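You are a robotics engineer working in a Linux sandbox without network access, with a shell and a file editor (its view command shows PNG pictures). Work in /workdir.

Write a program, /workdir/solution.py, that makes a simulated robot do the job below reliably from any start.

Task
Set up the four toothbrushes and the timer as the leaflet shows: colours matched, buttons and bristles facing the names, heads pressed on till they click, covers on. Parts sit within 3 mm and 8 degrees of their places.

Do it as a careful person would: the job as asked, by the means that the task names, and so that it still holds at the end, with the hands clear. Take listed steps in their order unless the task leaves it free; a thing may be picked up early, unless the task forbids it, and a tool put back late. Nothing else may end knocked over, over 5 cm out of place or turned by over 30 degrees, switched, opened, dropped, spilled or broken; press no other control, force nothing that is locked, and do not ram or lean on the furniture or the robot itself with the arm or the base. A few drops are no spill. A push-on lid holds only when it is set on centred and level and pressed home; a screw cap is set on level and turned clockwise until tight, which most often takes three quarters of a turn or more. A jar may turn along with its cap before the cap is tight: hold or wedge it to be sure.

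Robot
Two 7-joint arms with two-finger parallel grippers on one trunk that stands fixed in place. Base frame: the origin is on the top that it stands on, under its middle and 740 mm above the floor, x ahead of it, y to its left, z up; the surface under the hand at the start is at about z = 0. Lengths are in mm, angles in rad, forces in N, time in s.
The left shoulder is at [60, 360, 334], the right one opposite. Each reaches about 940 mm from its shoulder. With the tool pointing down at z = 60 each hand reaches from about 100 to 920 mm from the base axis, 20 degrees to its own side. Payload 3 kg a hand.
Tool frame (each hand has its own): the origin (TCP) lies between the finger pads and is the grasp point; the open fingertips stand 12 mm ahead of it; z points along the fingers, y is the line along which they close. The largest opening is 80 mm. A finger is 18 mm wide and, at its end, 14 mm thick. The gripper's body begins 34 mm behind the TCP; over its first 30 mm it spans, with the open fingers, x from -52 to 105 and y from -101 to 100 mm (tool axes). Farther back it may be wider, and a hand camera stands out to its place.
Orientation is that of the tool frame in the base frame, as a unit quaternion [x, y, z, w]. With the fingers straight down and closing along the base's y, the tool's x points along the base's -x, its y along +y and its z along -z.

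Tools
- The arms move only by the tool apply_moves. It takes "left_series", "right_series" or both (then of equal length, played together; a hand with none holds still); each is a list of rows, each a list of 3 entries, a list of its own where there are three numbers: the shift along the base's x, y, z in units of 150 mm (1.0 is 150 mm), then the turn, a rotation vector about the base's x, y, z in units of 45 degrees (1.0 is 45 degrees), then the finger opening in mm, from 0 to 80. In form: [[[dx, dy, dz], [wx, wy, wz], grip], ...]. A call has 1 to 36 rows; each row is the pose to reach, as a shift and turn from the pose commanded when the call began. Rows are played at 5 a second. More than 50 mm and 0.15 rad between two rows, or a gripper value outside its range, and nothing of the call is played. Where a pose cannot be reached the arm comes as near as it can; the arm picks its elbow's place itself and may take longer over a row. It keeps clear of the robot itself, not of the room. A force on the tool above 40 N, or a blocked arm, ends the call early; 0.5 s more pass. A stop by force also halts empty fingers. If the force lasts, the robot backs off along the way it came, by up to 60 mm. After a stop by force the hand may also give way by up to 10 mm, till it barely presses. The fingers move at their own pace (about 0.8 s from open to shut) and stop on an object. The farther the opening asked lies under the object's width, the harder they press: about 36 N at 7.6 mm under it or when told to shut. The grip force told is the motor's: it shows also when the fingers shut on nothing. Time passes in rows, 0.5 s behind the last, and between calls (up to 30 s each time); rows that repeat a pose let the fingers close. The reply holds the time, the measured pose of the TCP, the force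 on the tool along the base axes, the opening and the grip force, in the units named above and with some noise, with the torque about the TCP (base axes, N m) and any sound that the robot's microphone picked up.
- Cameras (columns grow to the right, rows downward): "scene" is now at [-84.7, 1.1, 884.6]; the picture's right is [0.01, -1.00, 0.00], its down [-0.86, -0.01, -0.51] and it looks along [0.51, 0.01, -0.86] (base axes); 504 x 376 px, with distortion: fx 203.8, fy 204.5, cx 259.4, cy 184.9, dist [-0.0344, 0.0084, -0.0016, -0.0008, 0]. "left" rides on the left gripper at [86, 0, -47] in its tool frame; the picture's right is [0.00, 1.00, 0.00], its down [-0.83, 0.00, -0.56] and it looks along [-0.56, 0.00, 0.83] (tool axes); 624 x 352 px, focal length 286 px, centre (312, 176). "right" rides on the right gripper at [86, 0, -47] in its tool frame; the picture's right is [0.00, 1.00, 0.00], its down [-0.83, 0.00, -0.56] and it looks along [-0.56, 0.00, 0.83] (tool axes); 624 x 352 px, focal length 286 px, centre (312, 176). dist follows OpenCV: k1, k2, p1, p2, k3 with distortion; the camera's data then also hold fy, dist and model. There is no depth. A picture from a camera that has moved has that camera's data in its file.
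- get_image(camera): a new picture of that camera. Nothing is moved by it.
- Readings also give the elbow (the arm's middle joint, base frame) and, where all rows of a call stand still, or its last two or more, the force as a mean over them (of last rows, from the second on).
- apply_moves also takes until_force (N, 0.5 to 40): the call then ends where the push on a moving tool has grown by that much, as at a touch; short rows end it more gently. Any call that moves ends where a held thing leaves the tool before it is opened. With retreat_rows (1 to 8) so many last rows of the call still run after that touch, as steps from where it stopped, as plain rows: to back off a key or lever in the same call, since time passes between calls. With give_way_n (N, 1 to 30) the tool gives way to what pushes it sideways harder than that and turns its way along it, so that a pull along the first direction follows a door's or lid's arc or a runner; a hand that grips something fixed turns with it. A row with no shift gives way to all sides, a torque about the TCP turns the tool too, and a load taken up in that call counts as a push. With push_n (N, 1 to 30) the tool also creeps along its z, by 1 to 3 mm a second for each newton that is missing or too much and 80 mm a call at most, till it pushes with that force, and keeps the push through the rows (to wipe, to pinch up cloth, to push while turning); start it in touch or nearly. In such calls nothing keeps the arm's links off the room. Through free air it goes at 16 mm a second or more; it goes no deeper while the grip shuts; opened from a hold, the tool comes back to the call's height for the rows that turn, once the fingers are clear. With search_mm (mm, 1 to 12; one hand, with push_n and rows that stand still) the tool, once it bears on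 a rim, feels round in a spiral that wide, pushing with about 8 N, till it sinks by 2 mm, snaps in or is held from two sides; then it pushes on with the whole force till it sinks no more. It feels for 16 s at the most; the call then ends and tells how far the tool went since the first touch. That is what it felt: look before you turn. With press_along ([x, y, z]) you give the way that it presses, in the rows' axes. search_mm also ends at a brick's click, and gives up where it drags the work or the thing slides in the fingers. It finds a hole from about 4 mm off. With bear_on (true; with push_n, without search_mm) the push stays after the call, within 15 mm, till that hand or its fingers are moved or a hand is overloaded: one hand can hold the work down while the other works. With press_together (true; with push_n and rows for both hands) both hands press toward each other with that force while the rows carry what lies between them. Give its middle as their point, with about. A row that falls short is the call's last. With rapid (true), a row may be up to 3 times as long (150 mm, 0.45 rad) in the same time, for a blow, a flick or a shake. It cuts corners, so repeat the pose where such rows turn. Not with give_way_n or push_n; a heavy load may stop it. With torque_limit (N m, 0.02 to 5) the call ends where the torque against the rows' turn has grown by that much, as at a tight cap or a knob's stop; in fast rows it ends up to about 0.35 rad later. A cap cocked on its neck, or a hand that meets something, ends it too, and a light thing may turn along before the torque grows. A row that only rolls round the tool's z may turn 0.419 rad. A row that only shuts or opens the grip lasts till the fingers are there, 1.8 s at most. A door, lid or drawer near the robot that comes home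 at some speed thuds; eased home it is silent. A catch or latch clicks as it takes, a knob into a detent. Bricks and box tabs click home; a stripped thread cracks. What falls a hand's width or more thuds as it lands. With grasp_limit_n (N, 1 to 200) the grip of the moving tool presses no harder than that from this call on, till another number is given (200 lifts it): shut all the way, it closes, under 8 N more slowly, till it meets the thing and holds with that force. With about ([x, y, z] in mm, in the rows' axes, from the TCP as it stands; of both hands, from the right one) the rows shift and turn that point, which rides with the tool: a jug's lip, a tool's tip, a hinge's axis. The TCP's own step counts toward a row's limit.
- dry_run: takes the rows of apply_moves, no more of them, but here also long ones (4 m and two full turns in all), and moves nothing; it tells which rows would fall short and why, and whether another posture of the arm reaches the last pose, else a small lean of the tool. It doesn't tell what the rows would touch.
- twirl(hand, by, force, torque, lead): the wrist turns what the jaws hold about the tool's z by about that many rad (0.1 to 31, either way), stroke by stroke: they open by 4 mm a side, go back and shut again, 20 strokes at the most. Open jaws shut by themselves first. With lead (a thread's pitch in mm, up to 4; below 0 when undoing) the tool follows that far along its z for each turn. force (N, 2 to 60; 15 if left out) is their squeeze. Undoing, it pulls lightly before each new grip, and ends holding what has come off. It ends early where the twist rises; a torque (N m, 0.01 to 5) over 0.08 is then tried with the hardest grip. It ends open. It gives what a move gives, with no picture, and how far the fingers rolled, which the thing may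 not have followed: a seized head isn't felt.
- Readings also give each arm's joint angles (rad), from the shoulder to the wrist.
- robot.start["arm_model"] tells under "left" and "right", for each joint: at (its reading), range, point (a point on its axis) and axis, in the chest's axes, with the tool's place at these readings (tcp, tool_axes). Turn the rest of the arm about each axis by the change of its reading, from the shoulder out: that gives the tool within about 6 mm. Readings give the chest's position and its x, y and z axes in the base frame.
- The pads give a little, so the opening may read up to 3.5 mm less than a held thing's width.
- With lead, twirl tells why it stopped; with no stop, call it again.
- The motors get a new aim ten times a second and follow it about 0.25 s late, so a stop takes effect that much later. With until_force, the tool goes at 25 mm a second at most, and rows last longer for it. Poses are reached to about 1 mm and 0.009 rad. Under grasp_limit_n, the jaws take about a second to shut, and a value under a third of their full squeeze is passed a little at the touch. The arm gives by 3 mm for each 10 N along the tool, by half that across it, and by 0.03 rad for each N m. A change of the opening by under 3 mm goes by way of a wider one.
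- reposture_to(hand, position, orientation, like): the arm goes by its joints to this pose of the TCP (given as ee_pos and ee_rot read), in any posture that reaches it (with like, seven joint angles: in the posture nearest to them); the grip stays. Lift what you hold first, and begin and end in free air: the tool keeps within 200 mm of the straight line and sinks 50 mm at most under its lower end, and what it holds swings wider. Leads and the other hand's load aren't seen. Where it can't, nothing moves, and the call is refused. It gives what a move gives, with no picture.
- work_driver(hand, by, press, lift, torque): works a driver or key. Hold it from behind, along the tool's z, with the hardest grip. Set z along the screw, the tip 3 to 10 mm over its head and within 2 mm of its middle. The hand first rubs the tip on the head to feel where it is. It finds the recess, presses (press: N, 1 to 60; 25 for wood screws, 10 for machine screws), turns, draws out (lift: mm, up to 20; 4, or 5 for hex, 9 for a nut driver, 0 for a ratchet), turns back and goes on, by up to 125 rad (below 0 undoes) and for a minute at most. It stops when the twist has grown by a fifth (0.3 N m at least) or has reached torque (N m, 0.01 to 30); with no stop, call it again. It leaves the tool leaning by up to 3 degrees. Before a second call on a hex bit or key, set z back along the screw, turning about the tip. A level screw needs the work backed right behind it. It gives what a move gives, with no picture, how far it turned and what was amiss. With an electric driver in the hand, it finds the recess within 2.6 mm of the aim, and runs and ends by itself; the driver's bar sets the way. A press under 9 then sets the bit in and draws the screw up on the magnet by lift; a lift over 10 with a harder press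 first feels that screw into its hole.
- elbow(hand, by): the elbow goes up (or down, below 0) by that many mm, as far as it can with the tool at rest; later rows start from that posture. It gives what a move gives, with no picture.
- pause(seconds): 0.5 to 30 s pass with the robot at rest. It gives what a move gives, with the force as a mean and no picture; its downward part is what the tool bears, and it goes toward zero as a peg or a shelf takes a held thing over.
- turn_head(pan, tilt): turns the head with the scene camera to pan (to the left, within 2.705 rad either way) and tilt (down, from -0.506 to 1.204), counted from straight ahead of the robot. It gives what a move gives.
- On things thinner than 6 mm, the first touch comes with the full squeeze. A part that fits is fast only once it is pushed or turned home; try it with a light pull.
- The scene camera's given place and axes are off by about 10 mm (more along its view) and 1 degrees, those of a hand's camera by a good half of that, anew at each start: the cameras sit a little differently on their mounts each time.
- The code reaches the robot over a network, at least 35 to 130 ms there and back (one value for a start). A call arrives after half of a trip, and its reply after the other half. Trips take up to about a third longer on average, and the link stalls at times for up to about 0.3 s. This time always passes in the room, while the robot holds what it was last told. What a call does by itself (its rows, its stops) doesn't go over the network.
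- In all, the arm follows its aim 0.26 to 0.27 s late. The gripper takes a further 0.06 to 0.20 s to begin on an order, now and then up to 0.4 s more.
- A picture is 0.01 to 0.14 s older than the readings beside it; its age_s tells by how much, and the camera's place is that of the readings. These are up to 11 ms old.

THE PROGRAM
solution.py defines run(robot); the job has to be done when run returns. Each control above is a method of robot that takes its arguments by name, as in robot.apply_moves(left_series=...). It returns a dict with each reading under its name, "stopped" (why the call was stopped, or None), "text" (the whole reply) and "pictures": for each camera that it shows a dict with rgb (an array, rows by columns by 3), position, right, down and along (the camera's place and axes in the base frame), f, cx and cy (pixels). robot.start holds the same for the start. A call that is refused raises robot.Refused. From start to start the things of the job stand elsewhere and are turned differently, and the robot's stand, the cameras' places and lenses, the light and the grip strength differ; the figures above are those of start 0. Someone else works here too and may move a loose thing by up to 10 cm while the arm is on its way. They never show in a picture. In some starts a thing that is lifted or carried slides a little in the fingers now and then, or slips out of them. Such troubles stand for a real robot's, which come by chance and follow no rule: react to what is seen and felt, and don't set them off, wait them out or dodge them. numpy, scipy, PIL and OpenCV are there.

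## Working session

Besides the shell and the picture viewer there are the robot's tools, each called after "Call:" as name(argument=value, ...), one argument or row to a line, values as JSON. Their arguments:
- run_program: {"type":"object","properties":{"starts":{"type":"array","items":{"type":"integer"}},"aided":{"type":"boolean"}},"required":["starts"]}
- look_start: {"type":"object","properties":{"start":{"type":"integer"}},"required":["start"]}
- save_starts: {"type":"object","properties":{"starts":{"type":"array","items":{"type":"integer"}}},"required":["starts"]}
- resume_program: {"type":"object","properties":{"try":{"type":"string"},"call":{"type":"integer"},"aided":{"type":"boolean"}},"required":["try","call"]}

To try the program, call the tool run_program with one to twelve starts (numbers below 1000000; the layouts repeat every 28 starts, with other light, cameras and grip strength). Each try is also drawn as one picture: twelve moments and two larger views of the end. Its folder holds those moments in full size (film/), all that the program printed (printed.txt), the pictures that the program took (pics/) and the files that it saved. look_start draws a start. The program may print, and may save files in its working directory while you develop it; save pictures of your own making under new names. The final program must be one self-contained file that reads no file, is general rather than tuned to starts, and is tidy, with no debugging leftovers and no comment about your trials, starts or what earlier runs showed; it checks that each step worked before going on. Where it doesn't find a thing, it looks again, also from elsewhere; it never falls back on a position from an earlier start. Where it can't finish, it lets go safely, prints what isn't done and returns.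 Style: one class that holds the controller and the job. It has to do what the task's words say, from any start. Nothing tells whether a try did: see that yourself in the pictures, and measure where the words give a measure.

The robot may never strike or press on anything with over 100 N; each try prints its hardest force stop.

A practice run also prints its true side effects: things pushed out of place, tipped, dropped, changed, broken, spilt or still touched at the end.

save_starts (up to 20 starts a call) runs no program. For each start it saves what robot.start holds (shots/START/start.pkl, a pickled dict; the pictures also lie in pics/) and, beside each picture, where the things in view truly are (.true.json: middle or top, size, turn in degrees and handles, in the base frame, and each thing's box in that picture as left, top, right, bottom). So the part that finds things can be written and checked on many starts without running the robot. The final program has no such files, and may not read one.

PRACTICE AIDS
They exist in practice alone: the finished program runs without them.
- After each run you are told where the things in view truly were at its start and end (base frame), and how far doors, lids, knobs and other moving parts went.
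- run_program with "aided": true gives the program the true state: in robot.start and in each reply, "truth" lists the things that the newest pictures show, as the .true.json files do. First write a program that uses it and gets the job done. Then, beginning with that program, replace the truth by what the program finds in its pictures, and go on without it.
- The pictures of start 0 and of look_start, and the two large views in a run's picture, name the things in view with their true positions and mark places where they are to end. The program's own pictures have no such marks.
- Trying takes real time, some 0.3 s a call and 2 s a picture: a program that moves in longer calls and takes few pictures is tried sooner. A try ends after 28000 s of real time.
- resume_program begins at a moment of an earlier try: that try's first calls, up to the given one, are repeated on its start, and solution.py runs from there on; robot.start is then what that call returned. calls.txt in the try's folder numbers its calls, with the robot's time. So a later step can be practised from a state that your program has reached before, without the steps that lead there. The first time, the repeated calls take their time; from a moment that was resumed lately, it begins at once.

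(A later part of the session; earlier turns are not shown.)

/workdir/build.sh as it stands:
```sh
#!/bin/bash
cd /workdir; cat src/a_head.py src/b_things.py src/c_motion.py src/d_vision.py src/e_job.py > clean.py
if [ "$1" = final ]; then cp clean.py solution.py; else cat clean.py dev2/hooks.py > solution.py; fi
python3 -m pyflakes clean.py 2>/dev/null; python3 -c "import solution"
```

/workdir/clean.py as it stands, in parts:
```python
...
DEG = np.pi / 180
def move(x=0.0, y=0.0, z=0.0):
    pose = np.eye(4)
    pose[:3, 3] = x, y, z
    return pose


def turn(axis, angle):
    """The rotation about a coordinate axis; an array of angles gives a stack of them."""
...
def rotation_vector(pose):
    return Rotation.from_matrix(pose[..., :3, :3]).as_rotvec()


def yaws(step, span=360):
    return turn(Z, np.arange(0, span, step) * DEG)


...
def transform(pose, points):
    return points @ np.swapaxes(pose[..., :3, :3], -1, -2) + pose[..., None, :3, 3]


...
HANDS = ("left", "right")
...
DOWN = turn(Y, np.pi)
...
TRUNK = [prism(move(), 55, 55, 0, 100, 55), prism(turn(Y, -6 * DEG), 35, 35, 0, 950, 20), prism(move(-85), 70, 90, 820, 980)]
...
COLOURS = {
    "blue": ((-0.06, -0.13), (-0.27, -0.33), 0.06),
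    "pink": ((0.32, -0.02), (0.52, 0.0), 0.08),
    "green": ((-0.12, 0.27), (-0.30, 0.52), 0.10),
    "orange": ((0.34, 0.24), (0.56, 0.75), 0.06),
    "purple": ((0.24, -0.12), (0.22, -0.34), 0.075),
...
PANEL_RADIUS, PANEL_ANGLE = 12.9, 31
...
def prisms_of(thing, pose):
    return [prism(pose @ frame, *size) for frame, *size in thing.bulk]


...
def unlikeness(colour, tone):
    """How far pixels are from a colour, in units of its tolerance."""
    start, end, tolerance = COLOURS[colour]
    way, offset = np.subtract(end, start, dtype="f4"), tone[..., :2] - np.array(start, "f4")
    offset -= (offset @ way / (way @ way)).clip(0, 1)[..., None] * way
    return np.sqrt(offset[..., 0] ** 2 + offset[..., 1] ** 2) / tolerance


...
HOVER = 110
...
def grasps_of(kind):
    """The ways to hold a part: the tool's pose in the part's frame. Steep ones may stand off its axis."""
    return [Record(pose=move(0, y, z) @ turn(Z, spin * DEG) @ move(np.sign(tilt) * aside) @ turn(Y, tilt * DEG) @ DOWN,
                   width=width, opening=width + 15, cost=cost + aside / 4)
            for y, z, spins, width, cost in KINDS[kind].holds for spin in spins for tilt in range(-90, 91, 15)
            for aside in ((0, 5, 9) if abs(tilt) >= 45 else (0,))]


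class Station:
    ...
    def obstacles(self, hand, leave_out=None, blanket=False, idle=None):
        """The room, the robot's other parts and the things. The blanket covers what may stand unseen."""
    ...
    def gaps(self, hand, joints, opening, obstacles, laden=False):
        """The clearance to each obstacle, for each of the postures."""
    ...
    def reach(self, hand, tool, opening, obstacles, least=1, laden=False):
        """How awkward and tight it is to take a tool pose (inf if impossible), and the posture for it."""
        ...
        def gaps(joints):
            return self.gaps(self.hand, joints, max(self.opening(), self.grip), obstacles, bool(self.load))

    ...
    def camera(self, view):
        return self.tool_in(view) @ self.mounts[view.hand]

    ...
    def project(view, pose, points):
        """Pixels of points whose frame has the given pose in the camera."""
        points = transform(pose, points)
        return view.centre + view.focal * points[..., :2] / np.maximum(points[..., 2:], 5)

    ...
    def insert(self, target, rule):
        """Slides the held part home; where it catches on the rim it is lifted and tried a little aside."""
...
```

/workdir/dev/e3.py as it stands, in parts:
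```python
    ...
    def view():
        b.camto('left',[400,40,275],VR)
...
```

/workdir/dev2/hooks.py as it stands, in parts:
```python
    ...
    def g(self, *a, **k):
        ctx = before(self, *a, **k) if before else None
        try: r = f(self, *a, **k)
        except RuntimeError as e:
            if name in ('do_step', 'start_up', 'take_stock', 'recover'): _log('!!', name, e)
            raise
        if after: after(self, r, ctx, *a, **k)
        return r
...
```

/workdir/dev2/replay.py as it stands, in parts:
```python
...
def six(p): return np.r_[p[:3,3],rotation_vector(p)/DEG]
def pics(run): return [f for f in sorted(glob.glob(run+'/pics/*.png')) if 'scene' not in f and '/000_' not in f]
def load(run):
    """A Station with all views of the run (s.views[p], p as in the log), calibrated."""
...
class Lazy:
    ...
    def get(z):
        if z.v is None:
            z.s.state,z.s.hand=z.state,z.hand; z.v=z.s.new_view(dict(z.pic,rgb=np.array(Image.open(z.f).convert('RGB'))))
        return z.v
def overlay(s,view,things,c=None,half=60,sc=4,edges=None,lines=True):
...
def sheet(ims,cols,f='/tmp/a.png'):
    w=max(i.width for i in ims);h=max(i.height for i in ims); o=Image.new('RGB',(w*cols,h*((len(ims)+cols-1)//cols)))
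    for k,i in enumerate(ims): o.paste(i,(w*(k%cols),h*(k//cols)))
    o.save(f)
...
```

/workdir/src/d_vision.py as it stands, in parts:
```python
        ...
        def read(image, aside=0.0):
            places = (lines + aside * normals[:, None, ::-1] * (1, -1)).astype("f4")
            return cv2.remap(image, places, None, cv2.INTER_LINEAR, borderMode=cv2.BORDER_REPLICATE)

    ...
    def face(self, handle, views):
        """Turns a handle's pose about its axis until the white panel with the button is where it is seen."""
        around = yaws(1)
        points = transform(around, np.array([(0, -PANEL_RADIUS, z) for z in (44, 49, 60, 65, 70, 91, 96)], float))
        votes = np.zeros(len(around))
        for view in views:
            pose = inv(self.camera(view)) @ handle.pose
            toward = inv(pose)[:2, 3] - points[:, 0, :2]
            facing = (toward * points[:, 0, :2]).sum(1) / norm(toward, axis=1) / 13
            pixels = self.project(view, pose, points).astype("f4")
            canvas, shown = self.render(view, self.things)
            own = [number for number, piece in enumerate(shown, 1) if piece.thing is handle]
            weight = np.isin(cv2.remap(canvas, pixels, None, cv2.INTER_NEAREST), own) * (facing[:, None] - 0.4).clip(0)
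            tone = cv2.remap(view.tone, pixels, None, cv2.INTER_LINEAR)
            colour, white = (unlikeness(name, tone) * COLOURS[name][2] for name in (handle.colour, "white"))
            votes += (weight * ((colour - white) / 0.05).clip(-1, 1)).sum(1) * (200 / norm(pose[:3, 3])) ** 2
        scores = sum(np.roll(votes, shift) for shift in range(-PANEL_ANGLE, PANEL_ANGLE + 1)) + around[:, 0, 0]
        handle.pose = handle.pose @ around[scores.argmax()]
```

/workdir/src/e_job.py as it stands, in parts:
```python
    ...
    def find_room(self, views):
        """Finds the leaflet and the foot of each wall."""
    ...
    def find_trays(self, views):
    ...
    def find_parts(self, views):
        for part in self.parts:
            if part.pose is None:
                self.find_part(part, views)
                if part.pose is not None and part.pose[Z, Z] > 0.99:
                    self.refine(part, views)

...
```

```bash
cd /workdir; ./sm '017_start3' '017_start6'; grep -n 'STEP handle blue' runs/017_start3/log.txt | head -2
```

```text
== 017_start3
timer p #250 PRpurple15.6 r.80 r.75 h.81 a.88 h.81 a.85 I14T z-0.2 r.82
handle b #302 PLblue8.6 r.63 PLblue6.2 r.64 PLblue5.3 r.63 !!the handle does not keep still Fhe r.49
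handle b #386 PLblue8.9 r.74 PLblue8.1 r.63 PLblue6.9 r.63 !!the handle does not keep still
handle b #479 PLblue5.4 r.60 PLblue8.5 r.72 PLblue8.1 r.60 !!the handle does not keep still Fha r.69 Fhe r.49
handle b #561 PLblue6.8 r.64 PLblue5.0 r.58 PLblue8.4 r.72 !!the handle does not keep still
== 017_start6
timer p #240 PLpurple7.2 r.82 r.82 h.65 a.80 h.61(1) a.72 I28T z0.0 r.85
handle b #300 PLblue4.3 r.79 r.76 h.54 a.83 h.56 a.81 I7T z0.1 r.64
handle p #343 PLpink4.4 r.70 r.69 h.56 a.82 h.53 a.85 I7T z0.2 r.70
handle g #382 PLgreen4.6 r.77 r.73 h.52 a.85 h.51 a.88 I7T z0.1 r.67
handle o #425 PLorange4.6 r.78 r.71 h.57 a.84 h.56 a.88 I7T z-0.0 r.73
ring b #467 PRblue4.0 r.80 r.76 h.61 a.62 h.60 a.58 I4T z-0.1 r.71
ring p #511 PRpink2.0 r.86 r.85 h.65 a.76 h.61 a.71 I7T z0.0 r.70
ring g #549 PRgreen5.0 r.82 r.78 h.60 a.67 h.60 a.63 I7T z-0.2 r.69
ring o #590 PLorange5.6 r.92 r.90 h.72 a.75 h.66 a.72 I7T z1.7 r.65
head b #637 PRblue2.0 r.57(112) r.59(112) h.49u1.7(300) a.25 h.55(302) a.36 I7Tc z-1.5 r.67(301)
head p #685 PRpink1.5 r.48(56) r.46(56) h.72u5.2(262) a.67 h.71(264) a.70 I7Tc z0.0 r.71(264)
head g #726 PLgreen2.8 r.51 r.50 h.56 a.66 h.51u2.3(2) a.63 I7Fc z-2.2 r.66
head g #770 PLgreen0.1 r.72 r.67 h.54 !!the handle is not where it was seen
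head g #820 PLgreen0.1 h.43u4.9(4) !!the handle is not where it was seen
head g #855 PLgreen0.1 h.54u4.7(2) !!the handle is not where it was seen
head g #888 PLgreen0.2 h.59u3.2 a.17 h.54 a.43 I7T z0.1 r.58
head o #910 PLorange3.4 r.53 r.51 h.54 a.71 h.59 a.65 I6Tc z-0.3 r.73
cover b #953 PRblue2.8 r.44 r.56 h.76 a.64 h.72 a.73 I7T z0.2 r.66
cover p #998 PLpink8.9 r.73 r.67 h.69 a.47 h.60 a.50 !!the cover does not go in
137:STEP handle blue #302 t=364
166:STEP handle blue #386 t=492
```

```bash
cd /workdir; ./lg 017_start3 137 166 | grep -v elbow; ./lg 017_start3 | grep -E 'find|refine' | sed -n 1,12p
```

```text
STEP handle blue #302 t=364
  plan ('left', 'blue', (8.6), '[0 0 119.0 3.9 14.7 -29.8]') 2.6s
  #309 p26 refine handle:blue True sup 0.63 [401.9 220.9 4.0 0 0 154.0] moved 0.3 TRUE d[-0.1 -0.1  0. ] yaw -91.0
  plan ('left', 'blue', (6.2), '[0 0 119.0 11.8 -11.8 89.4]') 1.7s
  #313 p27 refine handle:blue True sup 0.64 [401.6 220.7 4.0 0 0 71.0] moved 0.3 TRUE d[-0.4 -0.3  0. ] yaw -91.0
  plan ('left', 'blue', (5.3), '[0 0 119.0 13.7 -10.5 104.3]') 1.5s
  #316 p28 refine handle:blue True sup 0.63 [401.7 221.0 4.0 0 0 163.0] moved 0.4 TRUE d[-0.3  0.   0. ] yaw -91.0
!! do_step the handle does not keep still
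  find head:white [353.6 -300.1 4.0 0 0 -90] 0.35
  #386 p38 refine head:white True sup 0.49 [357.1 -301.1 4.0 0 0 -90.6] moved 3.6 TRUE d[ 0.1 -0.1 -0. ] yaw -90
STEP handle blue #386 t=492
  find timer:purple [211.1 -447.6 0 0 0 0] 0.68
  #250 p18 refine timer:purple True sup 0.83 [209.4 -451.4 0 0 0 0] moved 4.2 TRUE d[-0.6 -0.4  0. ] yaw -130
  find handle:blue [402.1 219.2 4.0 0 0 0] 0.54
  #250 p18 refine handle:blue True sup 0.59 [401.5 220.9 4.0 0 0 -90] moved 1.8 TRUE d[-0.5 -0.1  0. ] yaw -91.0
  find handle:pink [406.6 330.5 4.0 0 0 0] 0.56
  #250 p18 refine handle:pink True sup 0.67 [403.8 333.0 4.0 0 0 -92.0] moved 3.8 TRUE d[-0.2  0.   0. ] yaw -91.0
  find handle:green [398.9 167.9 4.0 0 0 0] 0.60
  #250 p18 refine handle:green True sup 0.67 [400.4 165.1 4.0 0 0 -92.0] moved 3.2 TRUE d[-0.6  0.1  0. ] yaw -91.0
  find handle:orange [405.0 279.0 4.0 0 0 0] 0.45
  #250 p18 refine handle:orange True sup 0.59 [402.6 277.0 4.0 0 0 -91.0] moved 3.1 TRUE d[-0.4 -0.   0. ] yaw -91.0
  find ring:blue [313.2 279.3 10 0 0 -90.8] 0.83
  #250 p18 refine ring:blue True sup 0.83 [312.8 278.8 10 0 0 -90.8] moved 0.7 TRUE d[  1.8 111.8   0. ] yaw -91.0
```

```bash
cd /workdir; BOX='(162,0,462,352)' python3 dev2/replay.py 017_start3 1.2 3 26 27 28
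```

```text
(no output)
```

View /tmp/a.png

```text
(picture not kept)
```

```bash
cd /workdir; cat > dev2/t4.py <<'E'
from replay import *
s=load('017_start3')
h=s.parts[1]
def votes(h,view):
    around = yaws(1)
    points = transform(around, np.array([(0, -PANEL_RADIUS, z) for z in (44, 49, 60, 65, 70, 91, 96)], float))
    pose = inv(s.camera(view)) @ h.pose
    toward = inv(pose)[:2, 3] - points[:, 0, :2]
    facing = (toward * points[:, 0, :2]).sum(1) / norm(toward, axis=1) / 13
    pixels = s.project(view, pose, points).astype("f4")
    tone = cv2.remap(view.tone, pixels, None, cv2.INTER_LINEAR)
    colour, white = (unlikeness(name, tone) * COLOURS[name][2] for name in (h.colour, "white"))
    v=((facing[:, None] - 0.4).clip(0) * ((colour - white) / 0.05).clip(-1, 1)).sum(1) * (200 / norm(pose[:3, 3])) ** 2
    return v,tone,facing,np.degrees(np.arctan2(norm(inv(pose)[:2,3]),inv(pose)[2,3]-70))
h.pose=move(401.8,220.9,4)@turn(Z,-91*DEG)
for p in (26,27,28):
    v,tone,f,a=votes(h,s.views[p].get()); print(p,round(a),v[::15].round(1)); k=f.argmax(); print(k,tone[k,:,:2].T)
im=overlay(s,s.views[26].get(),[h],half=40,sc=6,lines=False); sheet([im],1)
E
python3 dev2/t4.py
```

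```text
26 11 [0.  0.  0.  0.  0.  0.  0.  0.  0.  0.  0.  0.  0.  0.2 0.7 1.5 1.4 1.2 1.1 0.4 0.  0.  0.  0. ]
241 [[-0.   -0.   -0.01 -0.01 -0.01  0.03  0.02]
 [-0.07 -0.07 -0.07 -0.06 -0.06 -0.05 -0.05]]
27 35 [ 0.   0.   0.   0.   0.   0.   0.   0.   0.   0.   0.   0.   0.  -0.1 -1.1 -1.3 -1.2 -0.9 -0.3 -0.9 -0.3  0.   0.   0. ]
246 [[-0.05 -0.05 -0.04 -0.03 -0.02 -0.03 -0.01]
 [-0.09 -0.1  -0.1  -0.1  -0.1  -0.09 -0.09]]
28 35 [ 0.   0.   0.   0.   0.   0.   0.   0.  -0.2 -1.  -1.6 -2.  -2.1 -1.9 -1.4  0.1  0.   0.   0.   0.   0.   0.   0.   0. ]
177 [[-0.1  -0.09 -0.08 -0.08 -0.07 -0.08 -0.09]
 [-0.15 -0.15 -0.14 -0.14 -0.13 -0.13 -0.12]]
```

View /tmp/a.png

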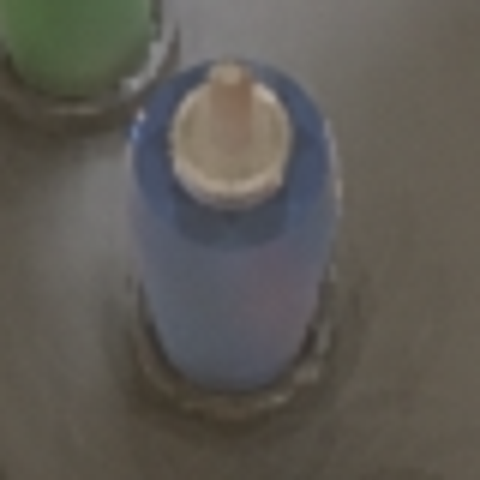

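```bash
cd /workdir; python3 - <<'E'
import re
f='src/d_vision.py'; t=open(f).read()
t=t.replace('''            toward = inv(pose)[:2, 3] - points[:, 0, :2]
            facing = (toward * points[:, 0, :2]).sum(1) / norm(toward, axis=1) / 13
''','''            toward = inv(pose)[:3, 3] - points
            facing = (toward * points)[..., :2].sum(2) / norm(toward, axis=2) / PANEL_RADIUS
''').replace("(facing[:, None] - 0.4).clip(0)","(facing - 0.25).clip(0)")
t=t.replace('''        scores = sum(np.roll(votes, shift) for shift in range(-PANEL_ANGLE, PANEL_ANGLE + 1)) + around[:, 0, 0]
''','''        scores = sum(np.roll(votes, shift) for shift in range(-PANEL_ANGLE, PANEL_ANGLE + 1))
        scores -= 0.1 * (180 - abs(np.arange(360) - 180)).clip(0, 50)
''')
open(f,'w').write(t)
E
./build.sh; n=$(grep -n 'STEP cover blue' runs/017_start6/log.txt | cut -d: -f1); W=200 ./lg 017_start6 $n | grep -v elbow | head -40; grep -E 'refine head:white' runs/017_start6/log.txt | sed -n '7,10p'; grep -E 'refine (handle|ring):pink' runs/017_start6/log.txt | tail -4
```

```text
STEP cover blue #953 t=1186
  plan ('right', 'blue', (2.8), '[0 0 24.0 11.8 11.8 -89.4]') 0.1s
  #961 p135 refine cover:aqua True sup 0.44 [407.8 -435.6 4.0 0 0 23.8] moved 0.7 TRUE d[-0.2  0.4  0. ] yaw 22.0
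  #966 p136 refine cover:aqua True sup 0.56 [407.6 -436.1 4.0 0 0 22.5] moved 0.5 TRUE d[-0.4 -0.1  0. ] yaw 22.0
  #980 p138 hold sup 0.76 fit [0 -0.2 0.2 -0.5 0 0] used 0 0 open 16.3 TRUE d[0.2 0.4 0.2] yaw -138.0
  aim sup 0.64 moved [ 0.  -0.2] [332.2 42.9 186.0 0 0 -138.1]
  #984 p139 hold sup 0.72 fit [0 -0.3 0.1 -0.5 0 0] used 0 0 open 16.3 TRUE d[-0.5  0.2  0.3] yaw -138.0
  aim sup 0.73 moved [0.1 0.2] [332.3 43.1 186.0 0 0 -138.1]
  #991 row 13 z [333.0, 43.5, 210.2] F [0, 0.1, 0.4] open 16.3
  insert True calls 7 click False err [-0.7 0.5 0.2 0 -0.1 -0.1]
  #998 p141 refine cover:aqua True sup 0.66 [332.5 43.8 186.0 0 0 -138.1] moved 0.7 TRUE d[-0.5 -0.2 -0. ] yaw -138.0
STEP cover pink #998 t=1247
  plan ('left', 'pink', (8.9), '[0 0 24.0 0 30 0]') 0.2s
  #1007 p142 refine cover:aqua True sup 0.73 [217.6 -201.5 0 0 0 18.2] moved 0.2 TRUE d[-0.4  0.5  0. ] yaw -164.0
  #1011 p143 refine cover:aqua True sup 0.67 [217.7 -201.3 0 0 0 17.2] moved 0.2 TRUE d[-0.3  0.7 -0. ] yaw -164.0
  #1026 p145 hold sup 0.69 fit [0.1 0.1 0.6 0.1 -0.1 0] used 0 0 open 19.5 TRUE d[-0.  -0.4 -0.1] yaw 42.0 tilt 1
  aim sup 0.47 moved [ 0.  -0.2] [290.5 5.8 186.0 0 0 -138.1]
  #1030 p146 hold sup 0.60 fit [0.2 0.1 0.4 0.1 -0.3 0] used 0 0 open 19.5 TRUE d[-0.6  0.6  0.4] yaw 42.0
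  aim sup 0.50 moved [-0.2 -0. ] [290.3 5.8 186.0 0 0 -138.1]
  #1036 row 3 c z [290.5, 5.1, 239.2] F [0.1, 0.3, 0.5] open 19.5
  #1043 row 4 c z [290.5, 5.4, 239.1] F [0.6, 0.1, -0.4] open 19.5
  #1050 row 4 c z [291.7, 6.3, 239.0] F [-1.0, 0.7, 1.1] open 19.5
  #1057 row 5 c z [289.4, 5.9, 239.0] F [-0.9, -0.2, 0.4] open 19.5
  #1064 row 4 c z [289.4, 5.0, 239.0] F [-0.2, 0.3, 1.2] open 19.5
  #1071 row 4 c z [289.5, 4.7, 239.0] F [0.3, -0.1, 1.1] open 19.5
  #1078 row 5 c z [291.2, 4.1, 238.8] F [0.4, -0.3, -0.4] open 19.5
  #1085 row 3 c z [292.7, 5.5, 238.8] F [0, 0.2, 0] open 19.5
  #1092 row 5 c z [290.9, 7.0, 238.2] F [1.3, 0.4, 0.6] open 19.5
  #1099 row 4 c z [289.2, 6.3, 238.8] F [-0.4, -1.0, 0.9] open 19.5
  #1106 row 4 c z [289.4, 5.1, 238.9] F [0.3, 0, 0.5] open 19.5
  #1113 row 4 c z [289.6, 3.5, 238.8] F [0.2, 0.6, 0.8] open 19.5
  #1120 row 4 c z [291.0, 4.5, 238.5] F [-0.9, -0.4, 0.5] open 19.5
!! do_step the cover does not go in
  #685 p88 refine head:white True sup 0.67 [334.2 40.9 134.0 -0.0 -0.0 -136.6] moved 1.1 TRUE d[-35.1 301.4 130. ] yaw -89.0
  #689 p89 refine head:white True sup 0.48 [372.4 -371.3 4.0 0.0 0.0 -89.0] moved 0.6 TRUE d[  1.4 -56.3  -0. ] yaw -89.0
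  #692 p90 refine head:white True sup 0.46 [372.3 -371.4 4.0 0.0 0.0 -89.2] moved 0.2 TRUE d[  1.3 -56.5  -0. ] yaw -89.0
  #726 p95 refine head:white True sup 0.71 [292.5 3.8 134.0 -0.0 -0.0 -138.2] moved 0.7 TRUE d[-76.8 264.3 130. ] yaw -89.0
  #382 p39 refine handle:pink True sup 0.70 [292.0 3.4 8.0 -0.0 -0.0 -135.1] moved 0.6 TRUE d[ 0.   0.4 -0. ] yaw -136.0
  #515 p61 refine ring:pink True sup 0.86 [309.6 201.0 10.0 -0.0 -0.0 -90.3] moved 0.5 TRUE d[-0.4  0.   0. ] yaw -90.0
  #518 p62 refine ring:pink True sup 0.85 [309.6 201.0 10.0 -0.0 -0.0 -90.3] moved 0.1 TRUE d[-0.4 -0.   0. ] yaw -90.0
  #549 p67 refine ring:pink True sup 0.70 [291.9 3.4 126.0 -0.0 -0.0 -93.1] moved 0.3 TRUE d[-0.1 -0.6 -0. ] yaw -93.0
```

```bash
cd /workdir; cat > dev2/t4.py <<'E'
from replay import *
s=load('017_start6')
for p in (95,141,146):
    for t in s.views[p].truth:
        if t['name'] in('brush head',) or 'pink' in t['name'] or 'cover' in t['name']: print(p,t['name'],t['centre'],t['yaw'],t.get('tilt'),t['size'])
h=s.parts[9]; h.pose=move(292.5,3.8,134)@turn(Z,-138.2*DEG)
ims=[overlay(s,s.views[p].get(),[h],c=s.project(s.views[p].get(),inv(s.camera(s.views[p].get()))@h.pose,np.array([[0,0,z]]))[0],half=hf,sc=200/hf,lines=l) for p,z,hf,l in((95,60,50,1),(146,90,60,0),(146,90,60,1))]; sheet(ims,3)
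E
python3 dev2/t4.py
```

```text
95 bristle cover [218.0, -202.0, 15.0] -164.0 0 [17.0, 20.0, 30.0]
95 pink toothbrush handle [293.0, 4.0, 82.0] -136.0 0 [26.0, 26.0, 148.0]
95 pink marker ring [292.0, 4.0, 130.0] -93.0 0 [21.0, 21.0, 8.0]
95 bristle cover [202.0, -337.0, 15.0] -120.0 0 [17.0, 20.0, 30.0]
95 bristle cover [408.0, -435.0, 19.0] 22.0 0 [17.0, 20.0, 30.0]
95 bristle cover [503.0, -268.0, 15.0] -31.0 0 [17.0, 20.0, 30.0]
95 brush head [368.0, -259.0, 44.0] -89.0 0 [14.0, 18.0, 80.0]
95 brush head [369.0, -315.0, 44.0] -89.0 0 [14.0, 18.0, 80.0]
141 bristle cover [218.0, -202.0, 15.0] -164.0 0 [17.0, 20.0, 30.0]
141 pink toothbrush handle [292.0, 4.0, 82.0] -138.0 0 [26.0, 26.0, 148.0]
141 pink marker ring [292.0, 3.0, 130.0] -110.0 0 [21.0, 21.0, 8.0]
141 bristle cover [202.0, -337.0, 15.0] -120.0 0 [17.0, 20.0, 30.0]
141 bristle cover [333.0, 44.0, 201.0] -138.0 0 [17.0, 20.0, 30.0]
141 bristle cover [503.0, -268.0, 15.0] -31.0 0 [17.0, 20.0, 30.0]
141 brush head [207.0, -70.0, 174.0] -138.0 0 [14.0, 18.0, 80.0]
141 brush head [166.0, -107.0, 174.0] -138.0 0 [14.0, 18.0, 80.0]
146 bristle cover [291.0, 6.0, 237.0] 42.0 0 [17.0, 20.0, 30.0]
146 pink toothbrush handle [292.0, 4.0, 82.0] -138.0 0 [26.0, 26.0, 148.0]
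146 pink marker ring [292.0, 3.0, 130.0] -110.0 0 [21.0, 21.0, 8.0]
146 bristle cover [202.0, -337.0, 15.0] -120.0 0 [17.0, 20.0, 30.0]
146 bristle cover [333.0, 44.0, 201.0] -138.0 0 [17.0, 20.0, 30.0]
146 bristle cover [503.0, -268.0, 15.0] -31.0 0 [17.0, 20.0, 30.0]
146 brush head [207.0, -70.0, 174.0] -138.0 0 [14.0, 18.0, 80.0]
146 brush head [166.0, -107.0, 174.0] -138.0 0 [14.0, 18.0, 80.0]
```

View /tmp/a.png

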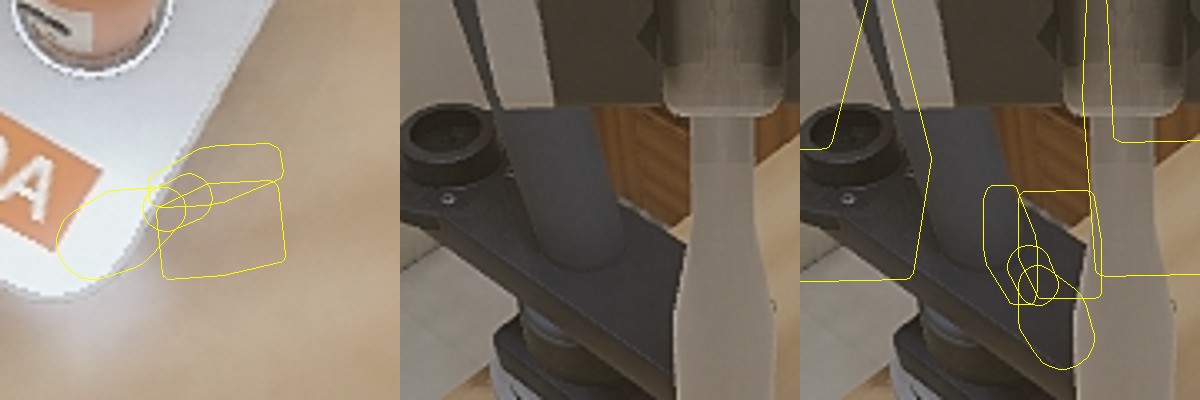

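```bash
cd /workdir; ls runs/017_start6/pics | sed -n '1,5p;25,30p' | tr '\n' ' '; sed -i "s|sorted(glob.glob(run+'/pics/\*.png'))|sorted(glob.glob(run+'/pics/*.png'),key=lambda f:int(os.path.basename(f).split('_')[0]))|" dev2/replay.py; rm /tmp/cal_017*; sed -i "s|^for p in (95,141,146):|print({t['name'] for t in s.views[146].truth})\nfor p in ():|" dev2/t4.py; python3 dev2/t4.py
```

```text
000_left.json 000_left.png 000_right.json 000_right.png 000_scene.json 1042_right.json 1042_right.png 1046_right.json 1046_right.png 1057_right.json 1057_right.png {'sand timer', 'pink toothbrush handle', 'blue marker ring', 'pink marker ring', 'green marker ring', 'brush head', 'orange marker ring', 'green toothbrush handle', 'orange toothbrush handle', 'bristle cover', 'stone toothbrush stand', 'blue toothbrush handle'}
```

View /tmp/a.png

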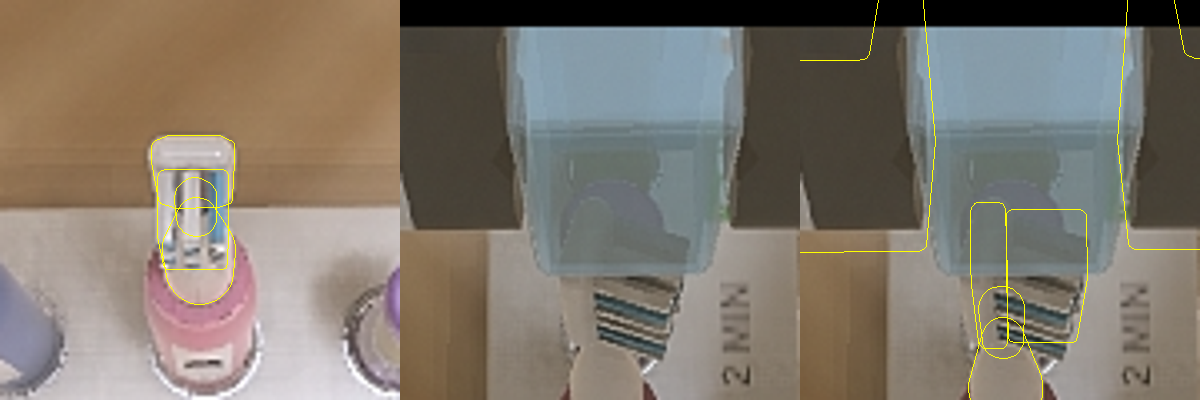

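```bash
cd /workdir; cat > dev2/t4.py <<'E'
from replay import *
s=load('017_start6')
last=None
for p in range(85,148):
    T=s.views[p].truth or []
    cur=[(t['name'][:8],t['yaw']) for t in T if 'pink' in t['name']]+[(t['centre'],t['yaw']) for t in T if t['name']=='brush head' and t['centre'][1]>-30]
    if cur!=last and cur: print(p,s.views[p].n,s.views[p].hand,cur)
    last=cur
E
python3 dev2/t4.py; ls runs/017_start6; n=$(grep -n 'STEP head pink' runs/017_start6/log.txt | cut -d: -f1); W=150 ./lg 017_start6 $n | grep -v elbow | head -14
```

```text
85 668 right [('pink too', -136.0), ('pink mar', -93.0)]
107 796 left [('pink too', -138.0), ('pink mar', -111.0), ([343.0, 380.0, 310.0], -90.0)]
108 799 left [('pink too', -138.0), ('pink mar', -111.0), ([370.0, 369.0, 270.0], 20.0)]
109 809 left [('pink too', -138.0), ('pink mar', -111.0), ([391.0, 330.0, 241.0], 90.0)]
110 812 left [('pink too', -138.0), ('pink mar', -111.0), ([329.0, 267.0, 270.0], 180.0)]
111 820 left [('pink too', -138.0), ('pink mar', -111.0), ([274.0, 119.0, 288.0], -90.0)]
112 824 left [('pink too', -138.0), ('pink mar', -111.0)]
113 828 left [('pink too', -138.0), ('pink mar', -110.0), ([343.0, 380.0, 310.0], -90.0)]
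114 831 left [('pink too', -138.0), ('pink mar', -110.0), ([368.0, 370.0, 270.0], 20.0)]
115 841 left [('pink too', -138.0), ('pink mar', -110.0), ([390.0, 330.0, 241.0], 90.0)]
116 847 left [('pink too', -138.0), ('pink mar', -110.0), ([330.0, 266.0, 271.0], -180.0)]
117 855 left [('pink too', -138.0), ('pink mar', -110.0), ([274.0, 120.0, 288.0], -90.0)]
118 859 left [('pink too', -138.0), ('pink mar', -110.0)]
119 862 left [('pink too', -138.0), ('pink mar', -110.0), ([342.0, 379.0, 309.0], -90.0)]
120 865 left [('pink too', -138.0), ('pink mar', -110.0), ([370.0, 371.0, 271.0], 20.0)]
121 875 left [('pink too', -138.0), ('pink mar', -110.0), ([390.0, 330.0, 240.0], 90.0)]
122 880 left [('pink too', -138.0), ('pink mar', -110.0), ([329.0, 266.0, 271.0], -179.0)]
123 888 left [('pink too', -138.0), ('pink mar', -110.0), ([274.0, 121.0, 288.0], -90.0)]
124 892 left [('pink too', -138.0), ('pink mar', -110.0)]
calls.txt
film
film.png
log.txt
pics
printed.txt
rec.pkl
solution.py
STEP head pink #685 t=834
  plan ('right', 'pink', (1.5), '[0 0 70 -11.8 11.8 89.4]') 0.1s
  #689 p89 refine head:white True sup 0.48 [372.4 -371.3 4.0 0 0 -89.0] moved 0.6 TRUE d[  1.4 -56.3  -0. ] yaw -89.0
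  #692 p90 refine head:white True sup 0.46 [372.3 -371.4 4.0 0 0 -89.2] moved 0.2 TRUE d[  1.3 -56.5  -0. ] yaw -89.0
  #707 p92 hold sup 0.72 fit [0 -0.5 -5.2 -0.5 0 0] used 5.2 1 open 11.3 TRUE d[-78.4 262.5 235.8] yaw -89.0
  aim sup 0.67 moved [-0.1  0.1] [292.1 3.4 134.0 0 0 -138.1]
  #712 p93 hold sup 0.71 fit [0 0.1 -0.2 -0.1 0 0] used 0 0 open 11.3 TRUE d[-76.6 263.8 166.4] yaw -89.0
  aim sup 0.70 moved [-0.1 -0.1] [292.0 3.3 134.0 0 0 -138.1]
  #719 apply_moves stopped None heard snap z [292.1, 3.9, 209.0] F [-0.9, 0.1, 16.3] open 11.3
  insert True calls 7 click True err [-0.7 -0.6 0 -0.3 0.1 0]
  #726 p95 refine head:white True sup 0.71 [292.5 3.8 134.0 0 0 -138.2] moved 0.7 TRUE d[-76.8 264.3 130. ] yaw -89.0
STEP head green #726 t=882
  plan ('left', 'green', (2.8), '[0 0 70 0 0 90]') 0.1s
  #734 p96 refine head:white True sup 0.51 [369.9 -259.0 4.0 0 0 -89.3] moved 0.4 TRUE d[-0.1 -0.  -0. ] yaw -89.0Traceback (most recent call last):
  File "/workdir/dev2/t4.py", line 5, in <module>
    T=s.views[p].truth or []
      ~~~~~~~^^^
IndexError: list index out of range
```

```bash
cd /workdir; cat > dev2/t4.py <<'E'
from replay import *
s=load('017_start6')
for p in range(95,108):
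    T=s.views[p].truth or []
    print(p,s.views[p].n,[(t['name'][:8],t['yaw']) for t in T if 'pink' in t['name'] or 'green' in t['name']])
for n in range(762,797):
    name,k,r=s.rec[n-1]
    if name in('pause','get_image'):continue
    print(n,name[:5],len(k.get('left_series',[])),r.get('left_ee_pos'),(rotation_vector(Rotation.from_quat(r['left_ee_rot']).as_matrix()@DOWN[:3,:3])/DEG).round(),r.get('left_opening'),r.get('left_wrist_force'),r.get('heard') or '')
E
python3 dev2/t4.py
```

```text
95 726 [('pink too', -136.0), ('pink mar', -93.0), ('green to', -138.0), ('green ma', 87.0)]
96 734 [('pink too', -136.0), ('pink mar', -93.0), ('green to', -138.0), ('green ma', 87.0)]
97 738 [('pink too', -136.0), ('pink mar', -93.0), ('green to', -138.0), ('green ma', 87.0)]
98 747 [('pink too', -136.0), ('pink mar', -93.0), ('green to', -138.0), ('green ma', 87.0)]
99 751 [('pink too', -136.0), ('pink mar', -93.0), ('green to', -138.0), ('green ma', 87.0)]
100 756 [('pink too', -136.0), ('pink mar', -93.0), ('green to', -138.0), ('green ma', 87.0)]
101 767 [('pink too', -136.0), ('pink mar', -93.0), ('green to', -139.0), ('green ma', 87.0)]
102 770 [('pink too', -136.0), ('pink mar', -93.0), ('green to', -139.0), ('green ma', 87.0)]
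103 773 [('pink too', -136.0), ('pink mar', -93.0), ('green to', -139.0), ('green ma', 87.0)]
104 777 [('pink too', -136.0), ('pink mar', -93.0), ('green to', -139.0), ('green ma', 87.0)]
105 787 [('pink too', -136.0), ('pink mar', -93.0), ('green to', -138.0), ('green ma', 88.0)]
106 791 [('pink too', -136.0), ('pink mar', -93.0), ('green to', -139.0), ('green ma', 87.0)]
107 796 [('pink too', -138.0), ('pink mar', -111.0), ('green to', -94.0), ('green ma', 115.0)]
762 apply 5 [209.7, -70.2, 220.6] [  0.   1. -48.] 11.3 [0.4, 0.3, -0.2] 
763 apply 12 [209.8, -71.7, 203.2] [  0.   0. -48.] 11.3 [0.3, 0.2, 11.0] snap
764 apply 1 [209.7, -71.6, 203.2] [  0.   0. -48.] 26.3 [0.7, 0.0, -0.5] 
765 apply 4 [209.6, -70.8, 242.5] [  0.   1. -48.] 26.3 [-0.5, -1.2, 0.8] 
768 apply 5 [210.2, -71.1, 308.0] [  0.   1. -48.] 26.3 [-0.2, 0.4, 0.0] 
771 apply 2 [209.5, -70.8, 313.8] [ -0.   0. -47.] 26.3 [0.6, -0.3, -0.2] 
774 apply 3 [208.9, -69.8, 249.6] [  0.  -0. -48.] 26.3 [0.8, -0.6, -0.9] 
775 apply 1 [208.6, -70.6, 249.8] [ -0.   0. -48.] 26.3 [-0.1, 0.2, -0.6] 
778 apply 1 [208.6, -71.1, 233.7] [ -0.   0. -47.] 26.3 [0.2, 0.8, 0.8] 
779 apply 1 [208.7, -70.9, 233.4] [  0.  -0. -47.] 26.3 [0.4, 0.7, -0.3] 
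780 apply 1 [208.7, -71.0, 233.5] [  0.  -0. -47.] 26.3 [-0.1, 0.4, 0.6] 
781 apply 1 [210.5, -70.3, 234.9] [ -0.   0. -48.] 26.3 [-0.7, -0.2, 0.8] 
782 apply 4 [209.4, -71.6, 203.7] [ -0.   0. -47.] 26.3 [0.3, -0.5, 0.3] 
783 apply 1 [208.2, -70.1, 203.7] [ -0.  -0. -47.] 26.3 [1.1, 0.4, -0.1] 
784 apply 1 [209.3, -70.4, 204.0] [  0.  -0. -47.] 26.3 [0.1, 0.0, 0.4] 
785 apply 1 [209.4, -70.4, 204.0] [ -0.   0. -47.] 11.4 [-0.5, -0.3, 0.2] 
788 apply 8 [208.3, -69.9, 314.8] [ -0.   0. -47.] 11.4 [-0.6, 0.2, -0.8] 
789 apply 2 [210.5, -71.2, 312.9] [  0.  -0. -48.] 11.4 [0.0, 0.3, -1.4] 
792 apply 20 [352.4, 361.4, 331.0] [ 0. -0.  7.] 11.4 [-1.0, 1.3, -1.5] 
793 elbow 0 [352.5, 361.0, 331.1] [ 0. -0.  7.] 11.4 [0.0, 0.7, -0.5] 
794 apply 5 [357.7, 379.8, 334.2] [-0. 19.  0.] 11.4 [-0.6, 0.6, -1.1] 
```

```bash
cd /workdir; cat >> dev2/replay.py <<'E'
def setup(run):
    s=load(run); f='/tmp/set_'+run
    if os.path.exists(f):
        for t,(p,b) in zip(s.things,pickle.load(open(f,'rb'))): t.pose,t.bulk=p,b
    else:
        v=[x.get() for x in s.views[1:11]]; s.find_room(v); s.find_trays(v); s.find_parts(v); pickle.dump([(t.pose,t.bulk) for t in s.things],open(f,'wb'))
    return s
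def why(s,part,pose,hand,g):
    rooms=s.obstacles(hand,leave_out=part); ob=np.vstack([rooms,*prisms_of(part,pose)]); names=['trunk']*len(TRUNK)+['table','shelf']+['idle']*4
    for t in s.things:
        if t.pose is not None and t is not part and t is not s.load: names+=[t.kind]*len(t.bulk)
    names+=['self']*9; tool=pose@g.pose
    for k,goal in enumerate((tool, tool @ move(z=-HOVER), move(z=HOVER) @ tool)):
        c,j=s.reach(hand,goal,g.opening,ob)
        if j is None: return 'noik%d'%k
        if c==np.inf: return '%s%d'%(names[s.gaps(hand,j,g.opening,ob).argmin()],k)
    return 'ok'
E
cat > dev2/t4.py <<'E'
from replay import *
from collections import Counter
for run,sel in(('017_start0',lambda p:p.kind=='cover' and norm(p.pose[:2,3]-(286,-434))<20),('017_start1',lambda p:p.kind=='timer')):
    s=setup(run); part=[p for p in s.parts if p.pose is not None and sel(p)][0]; print(run,six(part.pose),[six(w.pose)[:2] for w in s.walls],six(s.trays[1].pose))
    for hand in HANDS:
        print(hand,Counter(why(s,part,part.pose,hand,g) for g in grasps_of(part.kind) if (part.pose@g.pose)[Z,Z]<-.17))
E
python3 dev2/t4.py; grep -E 'timer|plan' runs/017_start1/log.txt | head -5 | cut -c1-200
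```

```text
017_start0 [ 286.57 -434.35    0.      0.      0.     70.46] [array([390., 675.]), array([ 390., -625.]), array([745., 400.])] [ 356.12 -287.95    0.      0.      0.    -89.93]
left Counter({'noik0': 54, 'trunk0': 20, 'head0': 9, 'table0': 6, 'tray0': 3})
right Counter({'noik0': 21, 'head0': 20, 'wall0': 19, 'table0': 15, 'trunk0': 14, 'tray0': 3})
017_start1 [ 219.86 -304.46   24.28   80.45   52.34   48.01] [array([390., 575.]), array([ 390., -725.]), array([695., 400.])] [ 318.51 -400.1     0.      0.      0.    -89.55]
left Counter({'noik0': 187, 'head0': 49, 'table0': 35, 'trunk0': 8, 'tray0': 4, 'leaflet0': 3})
right Counter({'table0': 114, 'head0': 93, 'leaflet0': 22, 'trunk0': 20, 'tray0': 18, 'noik0': 12, 'cover0': 7})
  find timer:purple [219.8 -304.5 26.4 83.9 51.9 49.1] 0.88
STEP timer purple #239 t=299
  #256 p21 refine timer:purple True sup 0.62 [221.4 -305.3 33.3 95.6 56.1 47.7] moved 3.4 TRUE d[ 1.5 -0.3 -0.6] yaw -116.0 tilt 97
  plan None 7.7s
!! do_step the timer cannot be reached
```

```bash
cd /workdir; cat > dev2/lay.py <<'E'
import sys,glob,json,pickle,time; sys.path.insert(0,'/workdir')
from clean import *
def truth(n):
    T=[]
    for f in glob.glob('/workdir/shots/%d/pics/*.true.json'%n):
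        d=json.load(open(f)); d=d if isinstance(d,list) else d.get('things',d)
        for t in d:
            if not any(t['name']==u['name'] and t['centre']==u['centre'] for u in T): T.append(t)
    return T
if __name__=='__main__':
  for n in range(28):
    T=truth(n); g=lambda k:[t for t in T if t['name'].endswith(k)]
    print(n,'H',[[int(x) for x in t['centre'][:2]] for t in g('head')],'T',[([int(x) for x in t['centre']],t['yaw'],t['tilt']) for t in g('timer')],len(g('cover')),len(g('handle')),len(g('ring')),[t['tilt'] for t in g('cover')+g('handle')+g('ring') if t['tilt']])
E
python3 dev2/lay.py; grep -h 'find head' runs/017_start[013]/log.txt | head -12 | awk '{printf "%s %s | ",$3,$4}'
```

```text
0 H [[355, -201], [355, -257], [355, -313], [355, -369]] T [([435, -210, 51], -92.0, 0)] 4 4 0 []
1 H [[321, -311], [321, -367], [322, -423]] T [([261, -324, 21], -116.0, 97)] 3 4 4 []
2 H [[355, -301], [355, -357], [355, -413], [355, -469]] T [([492, -515, 47], 118.0, 0)] 3 4 0 []
3 H [[355, -301], [355, -357], [355, -413], [355, -469]] T [] 4 4 0 []
4 H [[352, -313], [354, -369], [357, -425]] T [([293, -606, 47], 18.0, 0)] 3 4 4 []
5 H [[308, -200], [309, -256], [309, -312], [309, -368]] T [] 4 4 3 []
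6 H [[368, -259], [369, -315], [370, -371], [372, -427]] T [([228, -289, 47], 53.0, 0)] 4 4 0 []
7 H [[369, -204], [365, -260], [361, -316], [357, -372]] T [([211, -193, 47], -151.0, 0)] 4 4 0 []
8 H [[355, -201], [355, -257], [355, -313], [355, -369]] T [([225, -250, 47], -89.0, 0)] 4 4 0 []
9 H [[355, -301], [355, -357], [355, -413], [355, -469]] T [([217, -226, 47], 97.0, 0)] 4 4 0 []
10 H [[355, -301], [355, -357]] T [([491, -402, 47], -85.0, 0)] 4 4 4 []
11 H [[355, -201], [355, -257], [355, -313], [355, -369]] T [([274, -184, 51], 114.0, 0)] 4 4 0 []
12 H [[355, -201], [355, -257], [355, -313], [355, -369]] T [([508, -305, 47], 89.0, 0)] 4 4 0 []
13 H [[355, -301], [355, -357]] T [([298, -551, 47], 70.0, 0)] 4 4 4 []
14 H [[355, -251], [355, -307]] T [([318, -253, 51], -90.0, 0)] 4 4 4 []
15 H [[354, -298], [355, -354], [355, -410], [356, -466]] T [([610, -348, 47], -46.0, 0)] 4 4 0 []
16 H [[371, -209], [371, -265]] T [([292, -116, 47], -120.0, 0)] 4 4 4 []
17 H [[355, -201], [355, -257], [355, -313]] T [([500, -304, 47], 75.0, 0)] 4 4 3 []
18 H [[355, -301], [355, -357], [355, -413], [355, -469]] T [([215, -316, 47], 130.0, 0)] 3 4 0 []
19 H [[355, -301], [355, -357], [355, -413], [355, -469]] T [([306, -285, 51], 160.0, 0)] 4 4 0 []
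20 H [[355, -301], [355, -357], [355, -413], [355, -469]] T [([503, -360, 47], -62.0, 0)] 4 4 0 []
21 H [[360, -147], [356, -202], [353, -258], [349, -314]] T [([200, -188, 47], -44.0, 0)] 4 4 0 []
22 H [[305, -201], [305, -257], [305, -313], [305, -369]] T [([259, -465, 47], 131.0, 0)] 4 4 0 []
23 H [[355, -101], [355, -157]] T [([424, 39, 47], -120.0, 0)] 4 4 4 []
24 H [[295, -246], [291, -302], [288, -358], [285, -414]] T [([378, 1, 47], -18.0, 0)] 4 4 0 []
25 H [[355, -301], [355, -357]] T [([229, -221, 47], -129.0, 0)] 4 4 4 []
26 H [[372, -96], [370, -152], [368, -208], [366, -264]] T [([239, -72, 47], -4.0, 0)] 4 4 0 []
27 H [[355, -251], [355, -307], [355, -363]] T [([402, -296, 51], 165.0, 0)] 4 4 3 []
[355.5 -365.3 | [353.7 -312.3 | [355.0 -256.3 | [353.3 -200.2 | [322.2 -481.1 | [321.7 -425.1 | [321.3 -369.1 | [320.8 -313.1 | [315.4 -309.7 | [315.4 -309.8 | [321.3 -309.6 | [359.1 -414.4 | 
```

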